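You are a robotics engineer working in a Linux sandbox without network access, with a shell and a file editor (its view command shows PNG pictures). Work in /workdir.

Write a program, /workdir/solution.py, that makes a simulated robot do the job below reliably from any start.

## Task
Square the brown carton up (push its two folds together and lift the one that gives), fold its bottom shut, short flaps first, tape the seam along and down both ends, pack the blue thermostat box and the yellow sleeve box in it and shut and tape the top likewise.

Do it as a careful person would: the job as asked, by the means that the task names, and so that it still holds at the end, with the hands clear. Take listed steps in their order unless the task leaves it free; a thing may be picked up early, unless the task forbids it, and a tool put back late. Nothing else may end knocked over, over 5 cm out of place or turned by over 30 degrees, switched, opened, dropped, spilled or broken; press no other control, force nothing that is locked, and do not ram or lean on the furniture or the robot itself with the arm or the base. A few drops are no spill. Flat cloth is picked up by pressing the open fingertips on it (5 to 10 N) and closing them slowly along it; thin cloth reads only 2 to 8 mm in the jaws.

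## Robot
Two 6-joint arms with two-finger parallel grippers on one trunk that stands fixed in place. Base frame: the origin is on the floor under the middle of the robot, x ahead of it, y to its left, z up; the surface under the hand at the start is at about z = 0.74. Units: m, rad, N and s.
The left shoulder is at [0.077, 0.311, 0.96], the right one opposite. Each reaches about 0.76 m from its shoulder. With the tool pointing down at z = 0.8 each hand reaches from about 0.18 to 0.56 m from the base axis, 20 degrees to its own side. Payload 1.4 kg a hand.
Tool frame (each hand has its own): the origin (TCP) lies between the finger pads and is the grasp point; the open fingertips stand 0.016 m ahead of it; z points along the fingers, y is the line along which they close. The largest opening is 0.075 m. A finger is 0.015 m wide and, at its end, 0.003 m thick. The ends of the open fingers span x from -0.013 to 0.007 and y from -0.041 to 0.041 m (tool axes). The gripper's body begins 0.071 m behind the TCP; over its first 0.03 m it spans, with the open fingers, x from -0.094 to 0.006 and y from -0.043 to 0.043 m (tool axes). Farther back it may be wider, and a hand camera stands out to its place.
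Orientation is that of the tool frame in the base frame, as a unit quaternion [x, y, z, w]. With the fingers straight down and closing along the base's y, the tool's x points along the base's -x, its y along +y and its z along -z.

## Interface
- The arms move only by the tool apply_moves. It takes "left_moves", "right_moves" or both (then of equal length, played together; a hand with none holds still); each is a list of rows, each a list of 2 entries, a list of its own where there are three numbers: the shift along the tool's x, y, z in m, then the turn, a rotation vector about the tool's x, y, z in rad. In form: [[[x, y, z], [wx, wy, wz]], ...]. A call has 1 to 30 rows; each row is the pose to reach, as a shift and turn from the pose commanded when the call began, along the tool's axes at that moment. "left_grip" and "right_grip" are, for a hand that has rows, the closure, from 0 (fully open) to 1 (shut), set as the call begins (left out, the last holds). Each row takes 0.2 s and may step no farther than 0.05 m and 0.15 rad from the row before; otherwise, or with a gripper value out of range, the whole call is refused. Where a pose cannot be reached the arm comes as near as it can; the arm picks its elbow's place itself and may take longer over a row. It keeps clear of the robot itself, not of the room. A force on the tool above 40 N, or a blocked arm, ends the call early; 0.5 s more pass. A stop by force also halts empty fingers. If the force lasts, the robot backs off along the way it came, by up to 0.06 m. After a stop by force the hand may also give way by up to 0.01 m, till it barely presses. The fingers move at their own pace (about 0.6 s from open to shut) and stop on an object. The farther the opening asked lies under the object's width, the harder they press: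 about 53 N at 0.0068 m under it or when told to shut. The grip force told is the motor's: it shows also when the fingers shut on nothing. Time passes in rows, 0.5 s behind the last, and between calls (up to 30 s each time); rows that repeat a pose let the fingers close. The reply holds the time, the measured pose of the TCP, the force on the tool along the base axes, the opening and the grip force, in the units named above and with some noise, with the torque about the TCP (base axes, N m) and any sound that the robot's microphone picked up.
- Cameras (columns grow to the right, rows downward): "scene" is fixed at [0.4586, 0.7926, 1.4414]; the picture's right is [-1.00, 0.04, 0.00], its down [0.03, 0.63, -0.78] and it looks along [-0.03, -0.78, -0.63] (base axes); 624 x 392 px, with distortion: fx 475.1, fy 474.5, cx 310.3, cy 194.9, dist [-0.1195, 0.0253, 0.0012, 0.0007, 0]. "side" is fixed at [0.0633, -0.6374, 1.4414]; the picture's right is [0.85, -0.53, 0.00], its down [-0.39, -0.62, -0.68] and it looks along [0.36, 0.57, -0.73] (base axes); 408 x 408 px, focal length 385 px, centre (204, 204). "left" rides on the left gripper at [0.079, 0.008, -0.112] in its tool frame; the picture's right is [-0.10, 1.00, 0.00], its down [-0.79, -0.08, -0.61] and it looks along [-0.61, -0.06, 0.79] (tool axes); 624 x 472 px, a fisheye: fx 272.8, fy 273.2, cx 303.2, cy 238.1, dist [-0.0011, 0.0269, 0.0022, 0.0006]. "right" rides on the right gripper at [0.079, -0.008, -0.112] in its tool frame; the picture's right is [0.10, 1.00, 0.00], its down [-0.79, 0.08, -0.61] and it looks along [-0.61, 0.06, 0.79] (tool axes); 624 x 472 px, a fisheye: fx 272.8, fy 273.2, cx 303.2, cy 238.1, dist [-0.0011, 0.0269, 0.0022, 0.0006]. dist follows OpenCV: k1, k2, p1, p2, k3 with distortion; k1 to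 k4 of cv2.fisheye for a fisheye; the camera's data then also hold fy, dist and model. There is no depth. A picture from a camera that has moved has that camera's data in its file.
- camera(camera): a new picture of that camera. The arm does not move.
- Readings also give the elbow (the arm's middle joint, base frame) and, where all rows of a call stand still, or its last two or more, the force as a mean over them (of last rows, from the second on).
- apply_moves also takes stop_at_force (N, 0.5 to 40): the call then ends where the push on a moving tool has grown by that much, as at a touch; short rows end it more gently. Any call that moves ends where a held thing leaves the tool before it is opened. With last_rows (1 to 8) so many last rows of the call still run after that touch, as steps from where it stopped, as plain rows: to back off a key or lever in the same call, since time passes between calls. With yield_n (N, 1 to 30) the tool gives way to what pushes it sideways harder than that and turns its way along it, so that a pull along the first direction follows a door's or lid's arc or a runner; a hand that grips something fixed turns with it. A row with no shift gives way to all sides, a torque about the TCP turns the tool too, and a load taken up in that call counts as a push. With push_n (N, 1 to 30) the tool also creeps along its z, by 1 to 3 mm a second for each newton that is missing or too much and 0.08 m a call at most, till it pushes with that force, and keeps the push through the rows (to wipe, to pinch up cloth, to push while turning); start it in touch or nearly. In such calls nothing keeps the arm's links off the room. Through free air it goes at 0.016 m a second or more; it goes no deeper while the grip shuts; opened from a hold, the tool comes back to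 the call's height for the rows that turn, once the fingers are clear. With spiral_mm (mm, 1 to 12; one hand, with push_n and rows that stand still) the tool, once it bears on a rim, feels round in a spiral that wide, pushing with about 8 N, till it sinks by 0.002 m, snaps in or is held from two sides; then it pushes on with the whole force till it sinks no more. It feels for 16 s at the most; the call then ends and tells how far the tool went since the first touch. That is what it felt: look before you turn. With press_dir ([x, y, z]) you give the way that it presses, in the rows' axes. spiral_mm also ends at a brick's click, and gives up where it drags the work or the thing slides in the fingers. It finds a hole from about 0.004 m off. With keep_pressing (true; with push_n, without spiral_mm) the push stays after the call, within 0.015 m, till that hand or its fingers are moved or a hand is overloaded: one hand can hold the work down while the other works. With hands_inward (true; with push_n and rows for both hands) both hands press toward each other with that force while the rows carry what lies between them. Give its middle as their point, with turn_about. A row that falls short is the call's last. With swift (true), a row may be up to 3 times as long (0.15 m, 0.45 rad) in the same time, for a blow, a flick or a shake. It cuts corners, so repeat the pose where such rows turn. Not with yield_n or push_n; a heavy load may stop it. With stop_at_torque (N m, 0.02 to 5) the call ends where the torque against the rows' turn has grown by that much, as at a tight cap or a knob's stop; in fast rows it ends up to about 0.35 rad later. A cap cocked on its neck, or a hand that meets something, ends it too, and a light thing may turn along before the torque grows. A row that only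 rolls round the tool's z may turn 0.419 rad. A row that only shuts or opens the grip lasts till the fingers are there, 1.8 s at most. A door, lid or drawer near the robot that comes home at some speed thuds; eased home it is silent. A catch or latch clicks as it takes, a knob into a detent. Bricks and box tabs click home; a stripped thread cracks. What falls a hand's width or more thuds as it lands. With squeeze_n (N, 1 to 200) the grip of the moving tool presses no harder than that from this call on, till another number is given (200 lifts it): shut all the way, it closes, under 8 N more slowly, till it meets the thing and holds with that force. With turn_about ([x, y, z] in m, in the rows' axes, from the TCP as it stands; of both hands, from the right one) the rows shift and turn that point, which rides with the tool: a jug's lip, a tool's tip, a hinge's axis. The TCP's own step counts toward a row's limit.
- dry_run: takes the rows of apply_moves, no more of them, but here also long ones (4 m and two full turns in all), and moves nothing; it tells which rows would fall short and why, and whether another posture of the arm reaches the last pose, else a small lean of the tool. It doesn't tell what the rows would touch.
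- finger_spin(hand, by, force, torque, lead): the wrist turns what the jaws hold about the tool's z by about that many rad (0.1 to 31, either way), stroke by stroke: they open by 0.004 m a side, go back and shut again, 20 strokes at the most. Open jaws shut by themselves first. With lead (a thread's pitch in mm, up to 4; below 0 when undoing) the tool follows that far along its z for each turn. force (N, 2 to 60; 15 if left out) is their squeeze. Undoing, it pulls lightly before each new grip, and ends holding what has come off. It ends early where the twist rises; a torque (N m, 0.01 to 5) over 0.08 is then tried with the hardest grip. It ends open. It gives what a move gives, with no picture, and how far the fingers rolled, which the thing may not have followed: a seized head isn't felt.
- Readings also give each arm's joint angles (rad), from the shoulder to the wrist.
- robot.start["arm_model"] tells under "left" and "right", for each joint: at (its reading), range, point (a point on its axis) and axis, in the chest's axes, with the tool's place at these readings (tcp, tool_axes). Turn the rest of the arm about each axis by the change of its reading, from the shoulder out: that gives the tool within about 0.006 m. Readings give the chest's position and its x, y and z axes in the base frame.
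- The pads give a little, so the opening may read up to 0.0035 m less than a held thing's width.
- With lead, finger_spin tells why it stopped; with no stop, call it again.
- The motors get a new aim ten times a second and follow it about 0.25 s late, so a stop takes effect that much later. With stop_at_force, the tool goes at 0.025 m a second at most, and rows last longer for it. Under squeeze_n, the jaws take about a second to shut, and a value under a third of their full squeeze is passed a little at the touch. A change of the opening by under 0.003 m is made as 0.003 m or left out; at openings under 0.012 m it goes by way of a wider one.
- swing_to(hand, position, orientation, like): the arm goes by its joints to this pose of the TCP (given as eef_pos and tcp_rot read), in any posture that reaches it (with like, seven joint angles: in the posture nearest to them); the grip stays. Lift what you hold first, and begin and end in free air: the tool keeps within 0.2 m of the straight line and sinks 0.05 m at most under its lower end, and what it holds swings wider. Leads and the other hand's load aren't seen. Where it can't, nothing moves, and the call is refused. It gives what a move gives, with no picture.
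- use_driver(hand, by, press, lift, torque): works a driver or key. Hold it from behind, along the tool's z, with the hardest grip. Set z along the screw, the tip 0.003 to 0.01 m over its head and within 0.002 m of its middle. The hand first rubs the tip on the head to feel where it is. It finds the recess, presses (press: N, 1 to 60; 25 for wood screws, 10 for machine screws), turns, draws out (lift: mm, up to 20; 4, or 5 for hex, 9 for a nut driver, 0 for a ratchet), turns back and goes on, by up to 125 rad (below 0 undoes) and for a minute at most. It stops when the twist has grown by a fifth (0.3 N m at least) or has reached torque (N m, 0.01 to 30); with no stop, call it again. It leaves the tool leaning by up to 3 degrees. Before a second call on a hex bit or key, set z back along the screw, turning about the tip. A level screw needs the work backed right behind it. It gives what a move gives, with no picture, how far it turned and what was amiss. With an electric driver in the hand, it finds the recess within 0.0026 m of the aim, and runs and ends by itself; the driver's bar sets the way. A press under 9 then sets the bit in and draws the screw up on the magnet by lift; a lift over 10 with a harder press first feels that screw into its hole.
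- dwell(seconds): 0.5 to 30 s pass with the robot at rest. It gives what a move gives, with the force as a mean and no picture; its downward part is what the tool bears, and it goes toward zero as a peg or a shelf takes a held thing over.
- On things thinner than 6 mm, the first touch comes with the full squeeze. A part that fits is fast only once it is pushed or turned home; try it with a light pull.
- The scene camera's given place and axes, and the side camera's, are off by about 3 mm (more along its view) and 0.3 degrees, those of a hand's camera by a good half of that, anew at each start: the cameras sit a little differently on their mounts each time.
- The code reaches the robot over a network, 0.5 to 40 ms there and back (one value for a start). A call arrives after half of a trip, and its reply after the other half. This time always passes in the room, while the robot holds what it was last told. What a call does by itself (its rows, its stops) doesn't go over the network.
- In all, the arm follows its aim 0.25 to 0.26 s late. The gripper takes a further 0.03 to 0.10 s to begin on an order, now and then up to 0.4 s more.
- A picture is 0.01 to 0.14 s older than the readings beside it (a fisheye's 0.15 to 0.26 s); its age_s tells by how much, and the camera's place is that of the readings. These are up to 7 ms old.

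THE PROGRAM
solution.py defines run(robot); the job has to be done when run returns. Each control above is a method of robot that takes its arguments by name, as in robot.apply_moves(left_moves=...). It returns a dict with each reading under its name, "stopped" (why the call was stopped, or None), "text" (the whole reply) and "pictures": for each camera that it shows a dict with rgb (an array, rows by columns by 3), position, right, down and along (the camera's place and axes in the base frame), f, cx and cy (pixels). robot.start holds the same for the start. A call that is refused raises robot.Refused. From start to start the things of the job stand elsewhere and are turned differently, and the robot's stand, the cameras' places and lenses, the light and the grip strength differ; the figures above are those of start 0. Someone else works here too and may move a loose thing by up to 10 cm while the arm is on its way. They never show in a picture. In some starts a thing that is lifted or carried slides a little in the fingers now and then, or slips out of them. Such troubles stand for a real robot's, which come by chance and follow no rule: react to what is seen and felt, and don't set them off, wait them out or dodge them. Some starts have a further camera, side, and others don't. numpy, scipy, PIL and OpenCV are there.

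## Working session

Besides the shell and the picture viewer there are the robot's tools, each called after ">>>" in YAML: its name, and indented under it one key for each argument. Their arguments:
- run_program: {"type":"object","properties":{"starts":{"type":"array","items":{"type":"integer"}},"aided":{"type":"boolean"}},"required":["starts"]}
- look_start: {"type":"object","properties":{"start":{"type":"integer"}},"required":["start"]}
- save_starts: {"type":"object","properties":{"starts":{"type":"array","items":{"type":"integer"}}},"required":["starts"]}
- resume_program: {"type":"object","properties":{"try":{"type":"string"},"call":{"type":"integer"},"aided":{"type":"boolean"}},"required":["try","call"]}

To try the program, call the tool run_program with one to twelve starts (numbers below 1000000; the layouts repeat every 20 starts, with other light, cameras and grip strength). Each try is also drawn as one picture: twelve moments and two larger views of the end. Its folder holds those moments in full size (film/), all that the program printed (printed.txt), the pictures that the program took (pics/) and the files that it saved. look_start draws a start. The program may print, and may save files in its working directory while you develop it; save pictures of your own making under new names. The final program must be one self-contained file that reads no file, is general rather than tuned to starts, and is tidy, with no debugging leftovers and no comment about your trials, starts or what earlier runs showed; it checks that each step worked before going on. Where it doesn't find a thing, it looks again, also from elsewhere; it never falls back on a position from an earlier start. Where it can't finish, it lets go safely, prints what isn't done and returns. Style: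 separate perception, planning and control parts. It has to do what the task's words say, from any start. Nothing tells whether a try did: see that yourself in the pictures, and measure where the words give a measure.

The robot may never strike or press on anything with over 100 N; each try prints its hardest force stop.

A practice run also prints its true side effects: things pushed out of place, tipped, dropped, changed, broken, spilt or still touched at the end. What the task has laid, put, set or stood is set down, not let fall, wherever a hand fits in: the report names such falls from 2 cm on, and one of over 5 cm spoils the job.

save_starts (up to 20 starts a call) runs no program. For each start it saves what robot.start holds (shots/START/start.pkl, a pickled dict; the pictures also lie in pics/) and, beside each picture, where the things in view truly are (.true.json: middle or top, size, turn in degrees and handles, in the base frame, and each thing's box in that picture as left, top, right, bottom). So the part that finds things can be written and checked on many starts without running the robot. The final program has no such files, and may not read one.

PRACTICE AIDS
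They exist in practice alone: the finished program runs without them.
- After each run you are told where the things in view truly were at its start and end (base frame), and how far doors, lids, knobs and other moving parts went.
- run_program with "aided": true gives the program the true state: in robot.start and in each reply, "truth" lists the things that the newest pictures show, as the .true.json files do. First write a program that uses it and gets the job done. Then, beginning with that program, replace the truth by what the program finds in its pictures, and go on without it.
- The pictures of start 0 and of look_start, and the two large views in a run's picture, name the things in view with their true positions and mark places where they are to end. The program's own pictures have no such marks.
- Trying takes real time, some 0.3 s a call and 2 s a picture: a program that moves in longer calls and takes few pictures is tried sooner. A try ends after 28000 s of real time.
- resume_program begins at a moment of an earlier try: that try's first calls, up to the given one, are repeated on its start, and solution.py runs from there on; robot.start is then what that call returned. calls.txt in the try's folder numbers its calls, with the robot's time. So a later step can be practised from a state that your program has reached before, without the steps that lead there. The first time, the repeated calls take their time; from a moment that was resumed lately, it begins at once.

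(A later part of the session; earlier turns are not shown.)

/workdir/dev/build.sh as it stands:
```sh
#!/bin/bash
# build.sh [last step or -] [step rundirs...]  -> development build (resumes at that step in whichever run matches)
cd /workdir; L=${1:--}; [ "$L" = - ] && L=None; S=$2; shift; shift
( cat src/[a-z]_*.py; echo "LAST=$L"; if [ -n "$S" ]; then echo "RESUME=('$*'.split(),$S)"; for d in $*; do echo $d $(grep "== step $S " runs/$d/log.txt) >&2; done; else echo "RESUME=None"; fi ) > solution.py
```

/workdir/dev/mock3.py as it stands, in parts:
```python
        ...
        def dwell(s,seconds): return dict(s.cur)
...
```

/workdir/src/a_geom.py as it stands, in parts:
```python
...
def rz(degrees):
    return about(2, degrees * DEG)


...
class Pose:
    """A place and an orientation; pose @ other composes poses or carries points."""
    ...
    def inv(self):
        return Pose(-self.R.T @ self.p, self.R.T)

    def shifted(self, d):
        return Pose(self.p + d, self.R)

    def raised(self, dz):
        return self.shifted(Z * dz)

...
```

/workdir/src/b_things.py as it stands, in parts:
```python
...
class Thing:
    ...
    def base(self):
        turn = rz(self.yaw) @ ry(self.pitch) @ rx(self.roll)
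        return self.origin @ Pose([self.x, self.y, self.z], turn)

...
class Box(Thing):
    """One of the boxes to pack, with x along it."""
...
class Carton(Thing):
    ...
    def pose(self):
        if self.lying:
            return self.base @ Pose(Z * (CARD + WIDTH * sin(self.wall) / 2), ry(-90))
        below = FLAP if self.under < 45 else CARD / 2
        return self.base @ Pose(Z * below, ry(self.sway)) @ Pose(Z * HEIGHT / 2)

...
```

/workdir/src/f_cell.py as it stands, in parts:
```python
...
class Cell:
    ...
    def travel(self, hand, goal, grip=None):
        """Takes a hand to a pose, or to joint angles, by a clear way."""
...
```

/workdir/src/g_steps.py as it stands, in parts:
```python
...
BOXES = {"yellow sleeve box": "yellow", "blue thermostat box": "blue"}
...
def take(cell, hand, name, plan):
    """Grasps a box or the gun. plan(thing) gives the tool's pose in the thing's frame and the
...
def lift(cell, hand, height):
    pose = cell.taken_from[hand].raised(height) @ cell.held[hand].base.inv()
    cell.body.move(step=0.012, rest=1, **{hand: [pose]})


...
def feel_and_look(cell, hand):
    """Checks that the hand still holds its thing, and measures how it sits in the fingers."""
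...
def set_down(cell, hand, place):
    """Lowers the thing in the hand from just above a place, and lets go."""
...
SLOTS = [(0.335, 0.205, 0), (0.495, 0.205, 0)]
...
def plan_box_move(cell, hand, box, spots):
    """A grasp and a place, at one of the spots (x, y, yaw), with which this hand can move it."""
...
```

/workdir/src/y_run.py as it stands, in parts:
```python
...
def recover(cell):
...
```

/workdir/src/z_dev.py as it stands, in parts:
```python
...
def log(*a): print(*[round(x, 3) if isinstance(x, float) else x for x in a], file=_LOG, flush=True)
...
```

>>> run_program:
  starts: [0,7,12]
  aided: true

```text
start 0: the program ran to its end; ended at 631 s after 363 calls; force stops 0; side effects: pk sleeves is still touched; picture: runs/066_start0/film.png
truly, at the start (base frame, m): brown carton middle [0.388, -0.127, 0.742], turned -91.0 degrees; blue thermostat box middle [0.464, 0.097, 0.76], turned -64.0 degrees; brown carton inside top [0.344, -0.127, 0.818], turned -91.0 degrees; yellow sleeve box middle [0.576, 0.274, 0.76], turned 14.0 degrees; brown carton left bottom flap middle [0.304, -0.096, 0.748], turned to 0.0 degrees (shut 90.0, open 0.0); brown carton front bottom flap middle [0.3, -0.126, 0.742], turned to 0.0 degrees (shut 90.0, open 0.0); brown carton left wall middle [0.389, -0.097, 0.748], turned to 2.0 degrees (shut 90.0, open 0.0); brown carton left top flap middle [0.474, -0.098, 0.748], turned to 0.0 degrees (shut 90.0, open 0.0); brown carton back bottom flap middle [0.298, -0.276, 0.751], turned to 0.0 degrees (shut 90.0, open 0.0); brown carton front top flap middle [0.477, -0.128, 0.742], turned to 0.0 degrees (shut 90.0, open 0.0); brown carton back wall middle [0.387, -0.277, 0.751], turned to 178.0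 degrees (shut 90.0, open 0.0); brown carton right wall middle [0.387, -0.308, 0.744], turned to 2.0 degrees (shut 90.0, open 0.0); brown carton back top flap middle [0.476, -0.278, 0.751], turned to 0.0 degrees (shut 90.0, open 0.0)
truly, at the end (base frame, m): brown carton middle [0.438, 0.02, 0.792], turned -71.0 degrees; blue thermostat box middle [0.498, 0.205, 0.76], turned 0.0 degrees; yellow sleeve box middle [0.368, -0.011, 0.916], turned -70.0 degrees; brown carton front top flap middle [0.438, 0.02, 0.881], turned to -0.7 degrees (shut 90.0, open 0.0); brown carton back top flap middle [0.294, -0.031, 0.881], turned to 1.2 degrees (shut 90.0, open 0.0); brown carton right top flap middle [0.401, -0.106, 0.877], turned to 0.9 degrees (shut 90.0, open 0.0); brown carton left top flap middle [0.33, 0.096, 0.877], turned to -1.1 degrees (shut 90.0, open 0.0); brown carton back wall middle [0.293, -0.032, 0.792], turned to 90.3 degrees (shut 90.0, open 0.0); brown carton right wall middle [0.401, -0.107, 0.792], turned to 89.7 degrees (shut 90.0, open 0.0); brown carton left wall middle [0.33, 0.095, 0.792], turned to 89.7 degrees (shut 90.0, open 0.0); brown carton front bottom flap middle [0.402, 0.007, 0.742], turned to 90.0 degrees (shut 90.0, open 0.0); brown carton back bottom flap middle [0.329, -0.019, 0.742], turned to 90.0 degrees (shut 90.0, open 0.0); brown carton right bottom flap middle [0.388, -0.071, 0.745], turned to 89.7 degrees (shut 90.0, open 0.0); brown carton left bottom flap middle [0.343, 0.059, 0.745], turned to 89.7 degrees (shut 90.0, open 0.0); leaflet middle [0.754, -0.216, 0.873], turned -107.0 degrees
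truly, parts that move: brown carton left bottom flap turns from 90 (shut) to 0 (open) degrees: 0 at the start, 0 to 99.6 on the way, 89.7 at the end; brown carton front bottom flap turns from 90 (shut) to 0 (open) degrees: 0 at the start, -1.5 to 90.1 on the way, 90 at the end; brown carton left wall turns from 90 (shut) to 0 (open) degrees: 2 at the start, 2 to 133 on the way, 89.7 at the end; brown carton left top flap turns from 90 (shut) to 0 (open) degrees: 0 at the start, -1.7 to 0 on the way, -1.1 at the end; brown carton back bottom flap turns from 90 (shut) to 0 (open) degrees: 0 at the start, -23.3 to 90.1 on the way, 90 at the end; brown carton front top flap turns from 90 (shut) to 0 (open) degrees: 0 at the start, -0.7 to 12.5 on the way, -0.7 at the end; brown carton back wall turns from 90 (shut) to 0 (open) degrees: 178 at the start, 47 to 178 on the way, 90.3 at the end; brown carton right wall turns from 90 (shut) to 0 (open) degrees: 2 at the start, 2 to 133 on the way, 89.7 at the end
failed in pack Stopped('a move stopped: out of reach')

start 7: the program ran to its end; ended at 616 s after 356 calls; force stops 0; side effects: none; picture: runs/066_start7/film.png
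truly, at the start (base frame, m): brown carton middle [0.381, -0.248, 0.742], turned -60.0 degrees; blue thermostat box middle [0.63, -0.067, 0.76], turned -34.0 degrees; brown carton inside top [0.342, -0.271, 0.818], turned -60.0 degrees; yellow sleeve box middle [0.441, -0.027, 0.76], turned 6.0 degrees; brown carton back bottom flap middle [0.379, -0.423, 0.751], turned to 0.0 degrees (shut 90.0, open 0.0); brown carton front bottom flap middle [0.304, -0.293, 0.742], turned to 0.0 degrees (shut 90.0, open 0.0); brown carton left bottom flap middle [0.292, -0.265, 0.748], turned to 0.0 degrees (shut 90.0, open 0.0); brown carton back wall middle [0.456, -0.378, 0.751], turned to 178.0 degrees (shut 90.0, open 0.0); brown carton left wall middle [0.365, -0.222, 0.748], turned to 2.0 degrees (shut 90.0, open 0.0); brown carton back top flap middle [0.533, -0.334, 0.751], turned to 0.0 degrees (shut 90.0, open 0.0); brown carton front top flap middle [0.457, -0.204, 0.742], turned to 0.0 degrees (shut 90.0, open 0.0); brown carton left top flap middle [0.439, -0.18, 0.748], turned to 0.0 degrees (shut 90.0, open 0.0); red tape gun middle [0.529, -0.684, 0.769], turned 30.0 degrees
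truly, at the end (base frame, m): brown carton middle [0.436, 0.02, 0.792], turned -70.0 degrees; blue thermostat box middle [0.345, 0.175, 0.76], turned 1.0 degrees; yellow sleeve box middle [0.364, -0.011, 0.767], turned -71.0 degrees; brown carton left top flap middle [0.328, 0.095, 0.877], turned to -1.3 degrees (shut 90.0, open 0.0); brown carton left wall middle [0.328, 0.094, 0.792], turned to 89.6 degrees (shut 90.0, open 0.0); brown carton left bottom flap middle [0.341, 0.058, 0.746], turned to 89.9 degrees (shut 90.0, open 0.0); brown carton right top flap middle [0.4, -0.106, 0.877], turned to 1.2 degrees (shut 90.0, open 0.0); brown carton front top flap middle [0.437, 0.02, 0.881], turned to -0.4 degrees (shut 90.0, open 0.0); brown carton back top flap middle [0.293, -0.033, 0.881], turned to 1.3 degrees (shut 90.0, open 0.0); brown carton front bottom flap middle [0.401, 0.007, 0.742], turned to 90.0 degrees (shut 90.0, open 0.0); brown carton back bottom flap middle [0.328, -0.02, 0.742], turned to 90.2 degrees (shut 90.0, open 0.0); brown carton back wall middle [0.292, -0.033, 0.792], turned to 90.4 degrees (shut 90.0, open 0.0); brown carton right wall middle [0.4, -0.107, 0.792], turned to 89.6 degrees (shut 90.0, open 0.0); brown carton right bottom flap middle [0.387, -0.071, 0.746], turned to 89.9 degrees (shut 90.0, open 0.0)
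truly, parts that move: brown carton back bottom flap turns from 90 (shut) to 0 (open) degrees: 0 at the start, -22.6 to 90.3 on the way, 90.2 at the end; brown carton front bottom flap turns from 90 (shut) to 0 (open) degrees: 0 at the start, -1.5 to 90.2 on the way, 90 at the end; brown carton left bottom flap turns from 90 (shut) to 0 (open) degrees: 0 at the start, 0 to 98.7 on the way, 89.9 at the end; brown carton back wall turns from 90 (shut) to 0 (open) degrees: 178 at the start, 47.2 to 178 on the way, 90.4 at the end; brown carton left wall turns from 90 (shut) to 0 (open) degrees: 2 at the start, 2 to 132.8 on the way, 89.6 at the end; brown carton back top flap turns from 90 (shut) to 0 (open) degrees: 0 at the start, -0.4 to 6.8 on the way, 1.3 at the end; brown carton front top flap turns from 90 (shut) to 0 (open) degrees: 0 at the start, -0.8 to 4.4 on the way, -0.4 at the end; brown carton left top flap turns from 90 (shut) to 0 (open) degrees: 0 at the start, -1.3 to 0.2 on the way, -1.3 at the end
failed in pack Trouble('the arms have no room to reach the blue thermostat box')

start 12: the program ran to its end; ended at 587 s after 340 calls; force stops 0; side effects: pk sleeves is still touched; picture: runs/066_start12/film.png
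truly, at the start (base frame, m): brown carton middle [0.345, -0.226, 0.742], turned -102.0 degrees; blue thermostat box middle [0.278, 0.025, 0.76], turned 143.0 degrees; brown carton inside top [0.301, -0.217, 0.818], turned -102.0 degrees; yellow sleeve box middle [0.502, 0.158, 0.76], turned -85.0 degrees; brown carton front bottom flap middle [0.258, -0.208, 0.742], turned to 0.0 degrees (shut 90.0, open 0.0); brown carton left bottom flap middle [0.268, -0.179, 0.748], turned to 0.0 degrees (shut 90.0, open 0.0); brown carton left wall middle [0.351, -0.196, 0.748], turned to 2.0 degrees (shut 90.0, open 0.0); brown carton back bottom flap middle [0.228, -0.355, 0.751], turned to 0.0 degrees (shut 90.0, open 0.0); brown carton back wall middle [0.315, -0.373, 0.751], turned to 178.0 degrees (shut 90.0, open 0.0); brown carton right bottom flap middle [0.226, -0.385, 0.744], turned to -0.0 degrees (shut 90.0, open 0.0); brown carton right wall middle [0.309, -0.402, 0.744], turned to 2.0 degrees (shut 90.0, open 0.0); brown carton front top flap middle [0.432, -0.244, 0.742], turned to 0.0 degrees (shut 90.0, open 0.0); brown carton left top flap middle [0.434, -0.213, 0.748], turned to 0.0 degrees (shut 90.0, open 0.0); brown carton back top flap middle [0.402, -0.391, 0.751], turned to 0.0 degrees (shut 90.0, open 0.0); leaflet middle [0.602, -0.258, 0.873], turned -105.0 degrees; red tape gun middle [0.454, -0.584, 0.769], turned -5.0 degrees
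truly, at the end (base frame, m): brown carton middle [0.437, 0.022, 0.792], turned -69.0 degrees; blue thermostat box middle [0.336, 0.206, 0.76], turned -179.0 degrees; yellow sleeve box middle [0.365, -0.009, 0.919], turned -69.0 degrees; brown carton back top flap middle [0.295, -0.033, 0.881], turned to 1.3 degrees (shut 90.0, open 0.0); brown carton front top flap middle [0.438, 0.022, 0.881], turned to -0.4 degrees (shut 90.0, open 0.0); brown carton right top flap middle [0.403, -0.105, 0.877], turned to 1.2 degrees (shut 90.0, open 0.0); brown carton left top flap middle [0.327, 0.094, 0.877], turned to -0.7 degrees (shut 90.0, open 0.0); brown carton back wall middle [0.294, -0.033, 0.792], turned to 90.4 degrees (shut 90.0, open 0.0); brown carton right wall middle [0.404, -0.106, 0.792], turned to 89.6 degrees (shut 90.0, open 0.0); brown carton left wall middle [0.328, 0.094, 0.792], turned to 89.6 degrees (shut 90.0, open 0.0); brown carton back bottom flap middle [0.33, -0.02, 0.742], turned to 90.0 degrees (shut 90.0, open 0.0); brown carton front bottom flap middle [0.402, 0.008, 0.742], turned to 90.0 degrees (shut 90.0, open 0.0); brown carton right bottom flap middle [0.39, -0.07, 0.745], turned to 89.7 degrees (shut 90.0, open 0.0); brown carton left bottom flap middle [0.341, 0.058, 0.745], turned to 89.7 degrees (shut 90.0, open 0.0); leaflet middle [0.602, -0.258, 0.873], turned -105.0 degrees
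truly, parts that move: brown carton front bottom flap turns from 90 (shut) to 0 (open) degrees: 0 at the start, -1.5 to 90.1 on the way, 90 at the end; brown carton left bottom flap turns from 90 (shut) to 0 (open) degrees: 0 at the start, 0 to 99.7 on the way, 89.7 at the end; brown carton left wall turns from 90 (shut) to 0 (open) degrees: 2 at the start, 2 to 132.6 on the way, 89.6 at the end; brown carton back bottom flap turns from 90 (shut) to 0 (open) degrees: 0 at the start, -35.7 to 90 on the way, 90 at the end; brown carton back wall turns from 90 (shut) to 0 (open) degrees: 178 at the start, 47.4 to 178 on the way, 90.4 at the end; brown carton right bottom flap turns from 90 (shut) to 0 (open) degrees: -0 at the start, -1.4 to 101.9 on the way, 89.7 at the end; brown carton right wall turns from 90 (shut) to 0 (open) degrees: 2 at the start, 2 to 132.6 on the way, 89.6 at the end; brown carton front top flap turns from 90 (shut) to 0 (open) degrees: 0 at the start, -0.6 to 4.4 on the way, -0.4 at the end
failed in pack Stopped('a move stopped: out of reach')
```

```bash
cd /workdir; for s in 0 7 12; do echo "--- $s"; W=200 dev/lg 066_start$s 0 '!!|TEXT|== step 11|lean' | grep -v "heard: rip'\]" | uniq | head -12; done; W=170 dev/lg 066_start0 11 | sed -n 5,20p;  W=170 dev/lg 066_start7 11 | tail -12
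```

```text
--- 0
   TEXT ['heard: rip, rip, rip']
   TEXT ['heard: rip, rip']
   TEXT ['heard: rip, rip, rip']
   TEXT ['heard: rip, rip']
   TEXT ['heard: snap']
== step 11 pack at call 278 t=505 real=570
   TEXT ['left hand out of reach, approached as far as the arm can: row 6 (row 6: the arm would meet the other arm; short by 0.004 m and 0.017 rad)']
!! retry a move stopped: out of reach
   TEXT ['left hand out of reach, approached as far as the arm can: row 7 (row 7: the arm would meet the other arm; short by 0.015 m and 0.035 rad)']
!! retry a move stopped: out of reach
   TEXT ['left hand out of reach, approached as far as the arm can: row 7 (row 7: the arm would meet the other arm; short by 0.011 m and 0.017 rad)']
!! retry a move stopped: out of reach
--- 7
lean right [ 0.459 -0.742  0.824] 0.001 10.79
lean right [ 0.46  -0.742  0.794] 0.001 10.143
lean right [ 0.483 -0.729  0.766] 0.001 9.527
lean right [ 0.483 -0.729  0.78 ] 0.001 9.648
lean right [ 0.468 -0.706  0.78 ] 0.0 5.079
   TEXT ['heard: rip, rip']
   TEXT ['heard: rip, rip, rip']
   TEXT ['heard: rip, rip']
   TEXT ['heard: snap']
== step 11 pack at call 295 t=518 real=576
   TEXT ['stopped in row 8 (left hand): the held thing left the tool; the commanded pose is now the measured one']
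!! retry a move stopped: stopped in row 8 (left hand): the held thing left the tool; the commanded pose is now the measured one
--- 12
   TEXT ['heard: rip, rip, rip']
   TEXT ['heard: rip, rip']
   TEXT ['heard: rip, rip, rip']
   TEXT ['heard: snap']
== step 11 pack at call 278 t=495 real=565
   TEXT ['left hand out of reach, approached as far as the arm can: row 6 (row 6: the arm would meet the other arm; short by 0.012 m and 0.017 rad)']
!! retry a move stopped: out of reach
   TEXT ['left hand out of reach, approached as far as the arm can: row 6 (row 6: the arm would meet the other arm; short by 0.011 m and 0.017 rad)']
!! retry a move stopped: out of reach
   TEXT ['heard: thud', 'stopped in row 21 (left hand): the held thing left the tool; the commanded pose is now the measured one']
!! retry a move stopped: stopped in row 21 (left hand): the held thing left the tool; the commanded pose is now the measured one
   TEXT ['left hand out of reach, approached as far as the arm can: row 6 (row 6: the arm would meet the other arm; short by 0.009 m and 0.017 rad)']
# [282] fit45 yellow q=0.80 sc17/20 le53/67 x=0.332 y=0.207 yaw=-0 sd2.4 err [-4.  1.  0.] yaw -0.2 tilt 0
choose take the yellow sleeve box  0.017
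 [283] t=515 l [0.332 0.207 0.77 ] e[0. 1. 1.] 0.3d F[ 0. -1.  3.] w0.075
 [284] t=519 l [0.333 0.208 0.77 ] e[ 1.  2. -0.] 0.2d F[-3.  0.  1.] w0.053
 [285] t=520 l [0.332 0.207 0.803] e[ 1.  1. -3.] 0.1d F[ 0. -1. -4.] w0.053
 [286] t=527 l [ 0.364 -0.007  0.98 ] e[-2.  2. -2.] 0.7d F[-5.  4. -4.] w0.053
# [289] fit46 carton q=0.99 sc55/55 le62/64 ri64/64 x=0.365 y=-0.005 yaw=19 near=1 left=-2 far=1 right=1 sd2.3  f[0 0 0] n[0 1 0] l[0 1 0] r[0 1 0] | bbf=90 fbf=90 lbf=90
# [290] fit47 yellow q=1.00 le40/40 x=-0.000 y=0.000 z=0.031 yaw=180 pitch=-1 sd1.1 err [ 1.  1. -1.] yaw 0.3 tilt 14
 [291] t=529 l [ 0.365 -0.008  0.927] e[ -2.   1. 144.] 8.1d F[-1.  2.  1.] w0.053
   TEXT ['left hand out of reach, approached as far as the arm can: row 6 (row 6: the arm would meet the other arm; short by 0.004 m and 0.017 rad)']
!! retry a move stopped: out of reach
 [292] t=530 l [ 0.366 -0.009  0.928] e[ 0. -1. -1.] 0.2d F[ 5. -3.  0.] w0.053
 [293] t=531 r [ 0.409 -0.182  1.002] e[ 0.  0. -1.] 0.1d F[-0.  1.  1.] w0.000
 [294] t=538 l [0.335 0.204 0.808] e[ 4. -2.  1.] 0.2d F[-2.  1.  1.] w0.053
# [295] fit48 yellow q=1.00 le39/39 x=-0.001 y=-0.000 z=0.039 yaw=180 pitch=3 sd1.1 err [-4.  0. -1.] yaw -0.1 tilt 3
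 [296] t=540 l [0.335 0.206 0.78 ] e[ 3. -1.  0.] 0.7d F[-2. -0.  1.] w0.053
# [346] fit57 yellow q=0.62 le23/37 ri0/0 x=0.368 y=-0.013 yaw=-72 sd3.7 err [ 4. -2.  0.] yaw -0.8 tilt 0
choose take the blue thermostat box  0.018
 [347] t=612 l [0.334 0.205 0.837] e[-1. -0. -2.] 0.8d F[ 3. -2. -1.] w0.075
# [349] fit58 blue t q=1.00 sc0/0 le53/53 x=0.344 y=0.176 yaw=-0 sd2.6 err [-1.  1.  0.] yaw -1.2 tilt 0
!! retry the arms have no room to take the blue thermostat box
 [350] t=613 l [0.333 0.205 0.836] e[-1. -0. -1.] 0.3d F[2. 1. 2.] w0.075
 [351] t=614 r [ 0.334 -0.201  1.018] e[-0. -0. -1.] 0.1d F[-1. -1. -0.] w0.000
!! retry the arms have no room to reach the blue thermostat box
 [352] t=615 l [0.332 0.205 0.835] e[-1.  0. -1.] 0.1d F[1. 0. 0.] w0.075
 [353] t=616 r [ 0.334 -0.201  1.018] e[-0.  0. -1.] 0.1d F[-0. -1.  0.] w0.000
!! retry the arms have no room to reach the blue thermostat box
!! Trouble('the arms have no room to reach the blue thermostat box') 
```

```bash
cd /workdir && for r in 065_start{0,4,7,12} 066_start{0,7,12}; do echo -n "$r: "; grep -E "pitch=|left the tool'|left the tool;.*\]" runs/$r/log.txt | sed -E 's/.*fit[0-9]+ (.).* x=(\S+) y=\S+ z=(\S+) yaw=\S+ pitch=(\S+).*/\1(\2,\3,\4)/; s/.*left the tool.*/LOST/' | sed 's/0\.0*//g' | tr '\n' ' '; echo; done; W=150 dev/lg 066_start7 11 | grep -B5 -A8 "TEXT.*left the tool"; W=150 dev/lg 066_start12 11 | grep -B3 -A9 "TEXT.*left the tool"
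```

```text
065_start0: y(9,36,-15) LOST 
065_start4: y(-2,34,-1) b(-2,38,-1) 
065_start7: y(7,36,-12) LOST 
065_start12: y(-3,37,-0) b(-2,33,0) 
066_start0: y(10,37,-15) b(-1,34,-1) t(56,38,-16) t(56,31,-14) y(-,31,-1) y(-1,39,3) y(2,31,-1) y(4,37,1) y(1,31,-1) y(,33,-1) y(-3,32,-1) 
066_start7: y(8,32,-15) b(27,19,-57) b(-1,34,0) t(-24,64,-51) t(30,56,-32) t(30,65,-30) LOST y(-,34,-0) y(,32,-0) 
066_start12: y(-1,34,-0) b(1,34,-1) t(-46,55,-28) t(56,38,-15) t(57,38,-15) y(1,35,-0) y(1,37,-1) y(,34,0) LOST y(1,36,-1) 
choose take the yellow sleeve box  0.044
 [300] t=530 l [0.493 0.204 0.77 ] e[-1. -1. -0.] 0.5d F[-6.  1.  2.] w0.075
 [301] t=533 l [0.494 0.204 0.769] e[-0. -0. -1.] 0.4d F[ 8. -1.  2.] w0.053
 [302] t=534 l [0.493 0.205 0.803] e[-0.  0. -4.] 0.3d F[ 1. -1. -3.] w0.053
 [303] t=538 l [0.461 0.162 0.977] e[ 91. 172.  -5.] 54.1d F[-1.  1. -1.] w0.033
   TEXT ['stopped in row 8 (left hand): the held thing left the tool; the commanded pose is now the measured one']
!! retry a move stopped: stopped in row 8 (left hand): the held thing left the tool; the commanded pose is now the measured one
 [304] t=538 l [0.462 0.162 0.98 ] e[ 1. -0.  1.] 0.2d F[ 4. -1.  1.] w0.018
 [305] t=541 l [0.462 0.162 0.98 ] e[1. 0. 1.] 0.2d F[-1.  1. -2.] w0.038
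 [306] t=542 r [ 0.338 -0.199  1.018] e[ 1.  0. -1.] 0.4d F[-3.  0. -1.] w0.000
 [307] t=545 l [0.493 0.232 0.876] e[0. 1. 2.] 0.5d F[0. 0. 1.] w0.038
# [310] fit50 yellow q=1.00 le47/47 sc0/0 si6/6 x=0.489 y=0.173 yaw=-10 sd2.7 err [-2.  2.  0.] yaw -1.1 tilt 0
choose move the yellow sleeve box  0.015
choose move the yellow sleeve box  0.015
 [315] t=552 l [ 0.363 -0.009  0.936] e[ 1. -1.  1.] 0.2d F[-5.  5. -3.] w0.053
 [316] t=552 r [ 0.408 -0.18   1.006] e[ 0. -0.  0.] 0.1d F[-3. -1. -2.] w0.000
 [317] t=559 l [0.498 0.207 0.816] e[ 3. -0.  5.] 0.3d F[ 1.  0. -1.] w0.036
   TEXT ['heard: thud', 'stopped in row 21 (left hand): the held thing left the tool; the commanded pose is now the measured one']
!! retry a move stopped: stopped in row 21 (left hand): the held thing left the tool; the commanded pose is now the measured one
 [318] t=560 l [0.497 0.207 0.817] e[-0.  1. -1.] 0.3d F[-6.  1. -1.] w0.019
 [319] t=561 l [0.498 0.207 0.817] e[ 0.  1. -1.] 0.2d F[ 4. -1.  0.] w0.037
 [320] t=562 r [ 0.407 -0.18   1.005] e[-0.  0. -0.] 0.1d F[ 2. -0.  2.] w0.000
 [321] t=566 l [0.509 0.281 0.95 ] e[-0. -1. -2.] 0.8d F[ 4. -0. -0.] w0.037
# [324] fit54 yellow q=0.98 le45/45 sc0/1 si20/20 x=0.502 y=0.197 yaw=-1 sd2.9 err [-2.  3.  0.] yaw 0.4 tilt 0
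 [325] t=568 r [ 0.408 -0.182  1.004] e[-1. -0. -0.] 0.4d F[-3. -0. -0.] w0.000
choose take the yellow sleeve box  0.044
 [326] t=572 l [0.504 0.197 0.843] e[2. 0. 3.] 1.1d F[-0.  2.  0.] w0.075
```

```bash
cd /workdir; cat > src/x_exp.py <<'E'
def slide_into_place(cell):
    body = cell.body
    for i in range(24):
        name = min(BOXES, key=lambda n: cell.things[n].x)
        Box.squeeze = (12, 25)[i % 2]
        try:
            place = take(cell, "left", name, lambda box: plan_box_move(cell, "left", box, SLOTS))
            z0 = feel_and_look(cell, "left").z
            r = cell.body.robot.dwell(seconds=0.5)
            lift(cell, "left", 0.035)
            z1 = feel_and_look(cell, "left").z
            cell.travel("left", body.pose("left").shifted([0.0, -0.12, 0.0]) @ Pose(R=rz(0)))
            cell.travel("left", place.raised(0.035) @ cell.held["left"].base.inv())
            h = feel_and_look(cell, "left")
            log('X', Box.squeeze, r['left_grasp_force'], np.round(np.array([z0, z1, h.z, h.x]) * 1e3), round(h.pitch))
            set_down(cell, "left", place)
        except Trouble as t:
            log('X', Box.squeeze, str(t)[:70]); recover(cell)
    raise ValueError('end')
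E
dev/build.sh - 4 066_start12
```

```text
066_start12 == step 4 slide_into_place at call 67 t=109 real=86
```

>>> resume_program:
  try: "066_start12"
  call: 67

```text
start 12: the program ran to its end; ended at 615 s after 456 calls; force stops 0; side effects: none; picture: runs/067_start12/film.png
truly, at the start (base frame, m): brown carton middle [0.345, -0.226, 0.742], turned -102.0 degrees; blue thermostat box middle [0.278, 0.025, 0.76], turned 143.0 degrees; brown carton inside top [0.301, -0.217, 0.818], turned -102.0 degrees; yellow sleeve box middle [0.502, 0.158, 0.76], turned -85.0 degrees; brown carton front bottom flap middle [0.258, -0.208, 0.742], turned to 0.0 degrees (shut 90.0, open 0.0); brown carton left bottom flap middle [0.268, -0.179, 0.748], turned to 0.0 degrees (shut 90.0, open 0.0); brown carton left wall middle [0.351, -0.196, 0.748], turned to 2.0 degrees (shut 90.0, open 0.0); brown carton back bottom flap middle [0.228, -0.355, 0.751], turned to 0.0 degrees (shut 90.0, open 0.0); brown carton back wall middle [0.315, -0.373, 0.751], turned to 178.0 degrees (shut 90.0, open 0.0); brown carton right bottom flap middle [0.226, -0.385, 0.744], turned to -0.0 degrees (shut 90.0, open 0.0); brown carton right wall middle [0.309, -0.402, 0.744], turned to 2.0 degrees (shut 90.0, open 0.0); brown carton front top flap middle [0.432, -0.244, 0.742], turned to 0.0 degrees (shut 90.0, open 0.0); brown carton left top flap middle [0.434, -0.213, 0.748], turned to 0.0 degrees (shut 90.0, open 0.0); brown carton back top flap middle [0.402, -0.391, 0.751], turned to 0.0 degrees (shut 90.0, open 0.0); leaflet middle [0.602, -0.258, 0.873], turned -105.0 degrees; red tape gun middle [0.454, -0.584, 0.769], turned -5.0 degrees
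truly, at the end (base frame, m): brown carton middle [0.345, -0.226, 0.742], turned -102.0 degrees; blue thermostat box middle [0.336, 0.203, 0.76], turned -180.0 degrees; brown carton inside top [0.301, -0.217, 0.818], turned -102.0 degrees; yellow sleeve box middle [0.496, 0.206, 0.76], turned 0.0 degrees; brown carton right wall middle [0.309, -0.402, 0.744], turned to 2.0 degrees (shut 90.0, open 0.0); brown carton back wall middle [0.315, -0.373, 0.751], turned to 178.0 degrees (shut 90.0, open 0.0); brown carton right bottom flap middle [0.226, -0.385, 0.744], turned to -0.0 degrees (shut 90.0, open 0.0); brown carton back bottom flap middle [0.228, -0.355, 0.751], turned to 0.0 degrees (shut 90.0, open 0.0); brown carton back top flap middle [0.402, -0.391, 0.751], turned to 0.0 degrees (shut 90.0, open 0.0); red tape gun middle [0.454, -0.584, 0.769], turned -5.0 degrees; brown carton front bottom flap middle [0.258, -0.208, 0.742], turned to 0.0 degrees (shut 90.0, open 0.0); brown carton front top flap middle [0.432, -0.244, 0.742], turned to 0.0 degrees (shut 90.0, open 0.0); brown carton left wall middle [0.351, -0.196, 0.748], turned to 2.0 degrees (shut 90.0, open 0.0); brown carton left bottom flap middle [0.268, -0.179, 0.748], turned to 0.0 degrees (shut 90.0, open 0.0); brown carton left top flap middle [0.434, -0.213, 0.748], turned to 0.0 degrees (shut 90.0, open 0.0); leaflet middle [0.602, -0.258, 0.873], turned -105.0 degrees
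truly, parts that move: brown carton front bottom flap turns from 90 (shut) to 0 (open) degrees: 0 at the start, 0 to 0 on the way, 0 at the end; brown carton left bottom flap turns from 90 (shut) to 0 (open) degrees: 0 at the start, 0 to 0 on the way, 0 at the end; brown carton left wall turns from 90 (shut) to 0 (open) degrees: 2 at the start, 2 to 2 on the way, 2 at the end; brown carton back bottom flap turns from 90 (shut) to 0 (open) degrees: 0 at the start, 0 to 0 on the way, 0 at the end; brown carton back wall turns from 90 (shut) to 0 (open) degrees: 178 at the start, 178 to 178 on the way, 178 at the end; brown carton right bottom flap turns from 90 (shut) to 0 (open) degrees: -0 at the start, -0 to -0 on the way, -0 at the end; brown carton right wall turns from 90 (shut) to 0 (open) degrees: 2 at the start, 2 to 2 on the way, 2 at the end; brown carton front top flap turns from 90 (shut) to 0 (open) degrees: 0 at the start, 0 to 0 on the way, 0 at the end
failed in slide_into_place ValueError('end')
```

```bash
cd /workdir && grep "^X" runs/067_start12/log.txt | sort -s -k2,2n
```

```text
X 12 10.7 [34. 34. 34. -1.] -1
X 12 10.7 [35. 35. 35. -2.] -1
X 12 10.8 [36. 36. 36. -1.] -1
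X 12 a move stopped: stopped in row 7 (left hand): the held thing left the 
X 12 12.0 [35. 36. 36. -3.] -1
X 12 12.4 [36. 36. 37. -2.] -1
X 12 11.9 [35. 35. 35. -3.] -1
X 12 9.8 [36. 36. 36. -0.] -1
X 12 12.1 [35. 36. 36. -4.] -1
X 12 a move stopped: stopped in row 8 (left hand): the held thing left the 
X 12 11.9 [36. 37. 36. -2.] -1
X 12 11.9 [36. 37. 37. -1.] 0
X 25 23.6 [35. 35. 35. -4.] -1
X 25 24.0 [35. 35. 35. -2.] -1
X 25 24.1 [36. 37. 37. -1.] -1
X 25 24.5 [37. 37. 37. -1.] -1
X 25 24.5 [36. 36. 36. -3.] -1
X 25 24.7 [36. 37. 37. -2.] -1
X 25 24.0 [36. 36. 36. -3.] -1
X 25 24.3 [36. 36. 36. -2.] -1
X 25 24.1 [37. 38. 37. -3.] -1
X 25 24.6 [38. 39. 39. -2.] 0
X 25 24.8 [37. 38. 38. -1.] -1
X 25 23.3 [39. 39. 39. -2.] -1
```

```bash
cd /workdir && grep -B1 "pitch=" runs/067_start12/log.txt | grep -E "0\.7[67]. ?\] e" | awk 'NR%4==1' | cut -c1-80; sed -i 's/(12, 25)\[i % 2\]/(28, 20)[i % 2]/; s/name = min(BOXES, key=lambda n: cell.things\[n\].x)/name = sorted(BOXES, key=lambda n: cell.things[n].x)[i > 19]/' src/x_exp.py; dev/build.sh - 4 066_start12
```

```text
 [73] t=117 l [0.334 0.208 0.769] e[-0.  0. -1.] 0.2d F[-1. -0.  3.] w0.053
 [149] t=202 l [0.333 0.205 0.771] e[-1. -1.  1.] 0.1d F[-0. -0.  3.] w0.053
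 [223] t=287 l [0.331 0.204 0.771] e[-2. -2.  1.] 0.3d F[-0. -0.  0.] w0.053
 [299] t=371 l [0.33  0.201 0.77 ] e[-2. -2.  0.] 0.2d F[-0.  2.  2.] w0.053
 [375] t=455 l [0.331 0.203 0.771] e[-3. -1.  1.] 0.3d F[ 1.  0. -0.] w0.053
 [449] t=538 l [0.335 0.206 0.772] e[-1. -1.  2.] 0.7d F[-0.  0.  1.] w0.053066_start12 == step 4 slide_into_place at call 67 t=109 real=86
```

>>> resume_program:
  try: "066_start12"
  call: 67

```text
start 12: the program ran to its end; ended at 607 s after 456 calls; force stops 0; side effects: none; picture: runs/068_start12/film.png
truly, at the start (base frame, m): brown carton middle [0.345, -0.226, 0.742], turned -102.0 degrees; blue thermostat box middle [0.278, 0.025, 0.76], turned 143.0 degrees; brown carton inside top [0.301, -0.217, 0.818], turned -102.0 degrees; yellow sleeve box middle [0.502, 0.158, 0.76], turned -85.0 degrees; brown carton front bottom flap middle [0.258, -0.208, 0.742], turned to 0.0 degrees (shut 90.0, open 0.0); brown carton left bottom flap middle [0.268, -0.179, 0.748], turned to 0.0 degrees (shut 90.0, open 0.0); brown carton left wall middle [0.351, -0.196, 0.748], turned to 2.0 degrees (shut 90.0, open 0.0); brown carton back bottom flap middle [0.228, -0.355, 0.751], turned to 0.0 degrees (shut 90.0, open 0.0); brown carton back wall middle [0.315, -0.373, 0.751], turned to 178.0 degrees (shut 90.0, open 0.0); brown carton right bottom flap middle [0.226, -0.385, 0.744], turned to -0.0 degrees (shut 90.0, open 0.0); brown carton right wall middle [0.309, -0.402, 0.744], turned to 2.0 degrees (shut 90.0, open 0.0); brown carton front top flap middle [0.432, -0.244, 0.742], turned to 0.0 degrees (shut 90.0, open 0.0); brown carton left top flap middle [0.434, -0.213, 0.748], turned to 0.0 degrees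 (shut 90.0, open 0.0); brown carton back top flap middle [0.402, -0.391, 0.751], turned to 0.0 degrees (shut 90.0, open 0.0); leaflet middle [0.602, -0.258, 0.873], turned -105.0 degrees; red tape gun middle [0.454, -0.584, 0.769], turned -5.0 degrees
truly, at the end (base frame, m): brown carton middle [0.345, -0.226, 0.742], turned -102.0 degrees; blue thermostat box middle [0.34, 0.205, 0.76], turned -180.0 degrees; brown carton inside top [0.301, -0.217, 0.818], turned -102.0 degrees; yellow sleeve box middle [0.495, 0.203, 0.76], turned 1.0 degrees; brown carton right wall middle [0.309, -0.402, 0.744], turned to 2.0 degrees (shut 90.0, open 0.0); brown carton back wall middle [0.315, -0.373, 0.751], turned to 178.0 degrees (shut 90.0, open 0.0); brown carton right bottom flap middle [0.226, -0.385, 0.744], turned to -0.0 degrees (shut 90.0, open 0.0); brown carton back bottom flap middle [0.228, -0.355, 0.751], turned to 0.0 degrees (shut 90.0, open 0.0); brown carton back top flap middle [0.402, -0.391, 0.751], turned to 0.0 degrees (shut 90.0, open 0.0); red tape gun middle [0.454, -0.584, 0.769], turned -5.0 degrees; brown carton front bottom flap middle [0.258, -0.208, 0.742], turned to 0.0 degrees (shut 90.0, open 0.0); brown carton front top flap middle [0.432, -0.244, 0.742], turned to 0.0 degrees (shut 90.0, open 0.0); brown carton left wall middle [0.351, -0.196, 0.748], turned to 2.0 degrees (shut 90.0, open 0.0); brown carton left bottom flap middle [0.268, -0.179, 0.748], turned to 0.0 degrees (shut 90.0, open 0.0); brown carton left top flap middle [0.434, -0.213, 0.748], turned to 0.0 degrees (shut 90.0, open 0.0); leaflet middle [0.602, -0.258, 0.873], turned -105.0 degrees
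truly, parts that move: brown carton front bottom flap turns from 90 (shut) to 0 (open) degrees: 0 at the start, 0 to 0 on the way, 0 at the end; brown carton left bottom flap turns from 90 (shut) to 0 (open) degrees: 0 at the start, 0 to 0 on the way, 0 at the end; brown carton left wall turns from 90 (shut) to 0 (open) degrees: 2 at the start, 2 to 2 on the way, 2 at the end; brown carton back bottom flap turns from 90 (shut) to 0 (open) degrees: 0 at the start, 0 to 0 on the way, 0 at the end; brown carton back wall turns from 90 (shut) to 0 (open) degrees: 178 at the start, 178 to 178 on the way, 178 at the end; brown carton right bottom flap turns from 90 (shut) to 0 (open) degrees: -0 at the start, -0 to -0 on the way, -0 at the end; brown carton right wall turns from 90 (shut) to 0 (open) degrees: 2 at the start, 2 to 2 on the way, 2 at the end; brown carton front top flap turns from 90 (shut) to 0 (open) degrees: 0 at the start, 0 to 0 on the way, 0 at the end
failed in slide_into_place ValueError('end')
```

```bash
cd /workdir && grep "^X" runs/068_start12/log.txt | cut -c1-50 | tr '\n' ';'
```

```text
X 28 25.3 [35. 35. 39. -2.] 0;X 20 20.0 [36. 36. 36. -2.] -1;X 28 25.4 [35. 35. 35. -2.] -1;X 20 19.4 [34. 34. 34. -2.] -1;X 28 25.6 [36. 36. 36. -2.] -1;X 20 18.9 [36. 36. 36. -1.] -1;X 28 24.9 [35. 35. 35. -1.] -1;X 20 19.5 [35. 35. 35. -1.] -1;X 28 24.4 [35. 36. 36. -2.] -1;X 20 19.6 [36. 36. 36. -1.] -1;X 28 23.6 [37. 37. 37.  1.] -1;X 20 19.5 [35. 35. 35. -1.] -1;X 28 24.5 [36. 36. 36. -2.] -1;X 20 19.3 [34. 33. 33. -1.] -1;X 28 23.9 [34. 34. 34.  0.] -1;X 20 19.3 [34. 33. 33.  0.] -1;X 28 24.2 [35. 35. 35. -2.] -1;X 20 19.4 [35. 35. 35. -1.] -1;X 28 24.8 [33. 33. 33. -1.] -1;X 20 a move stopped: stopped in row 5 (left hand):;X 28 24.6 [37. 39. 39. -4.] -1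;X 20 17.7 [38. 39. 40. -1.] -1;X 28 24.4 [35. 37. 37. -2.] 0;X 20 18.5 [36. 38. 38. -4.] -1;
```

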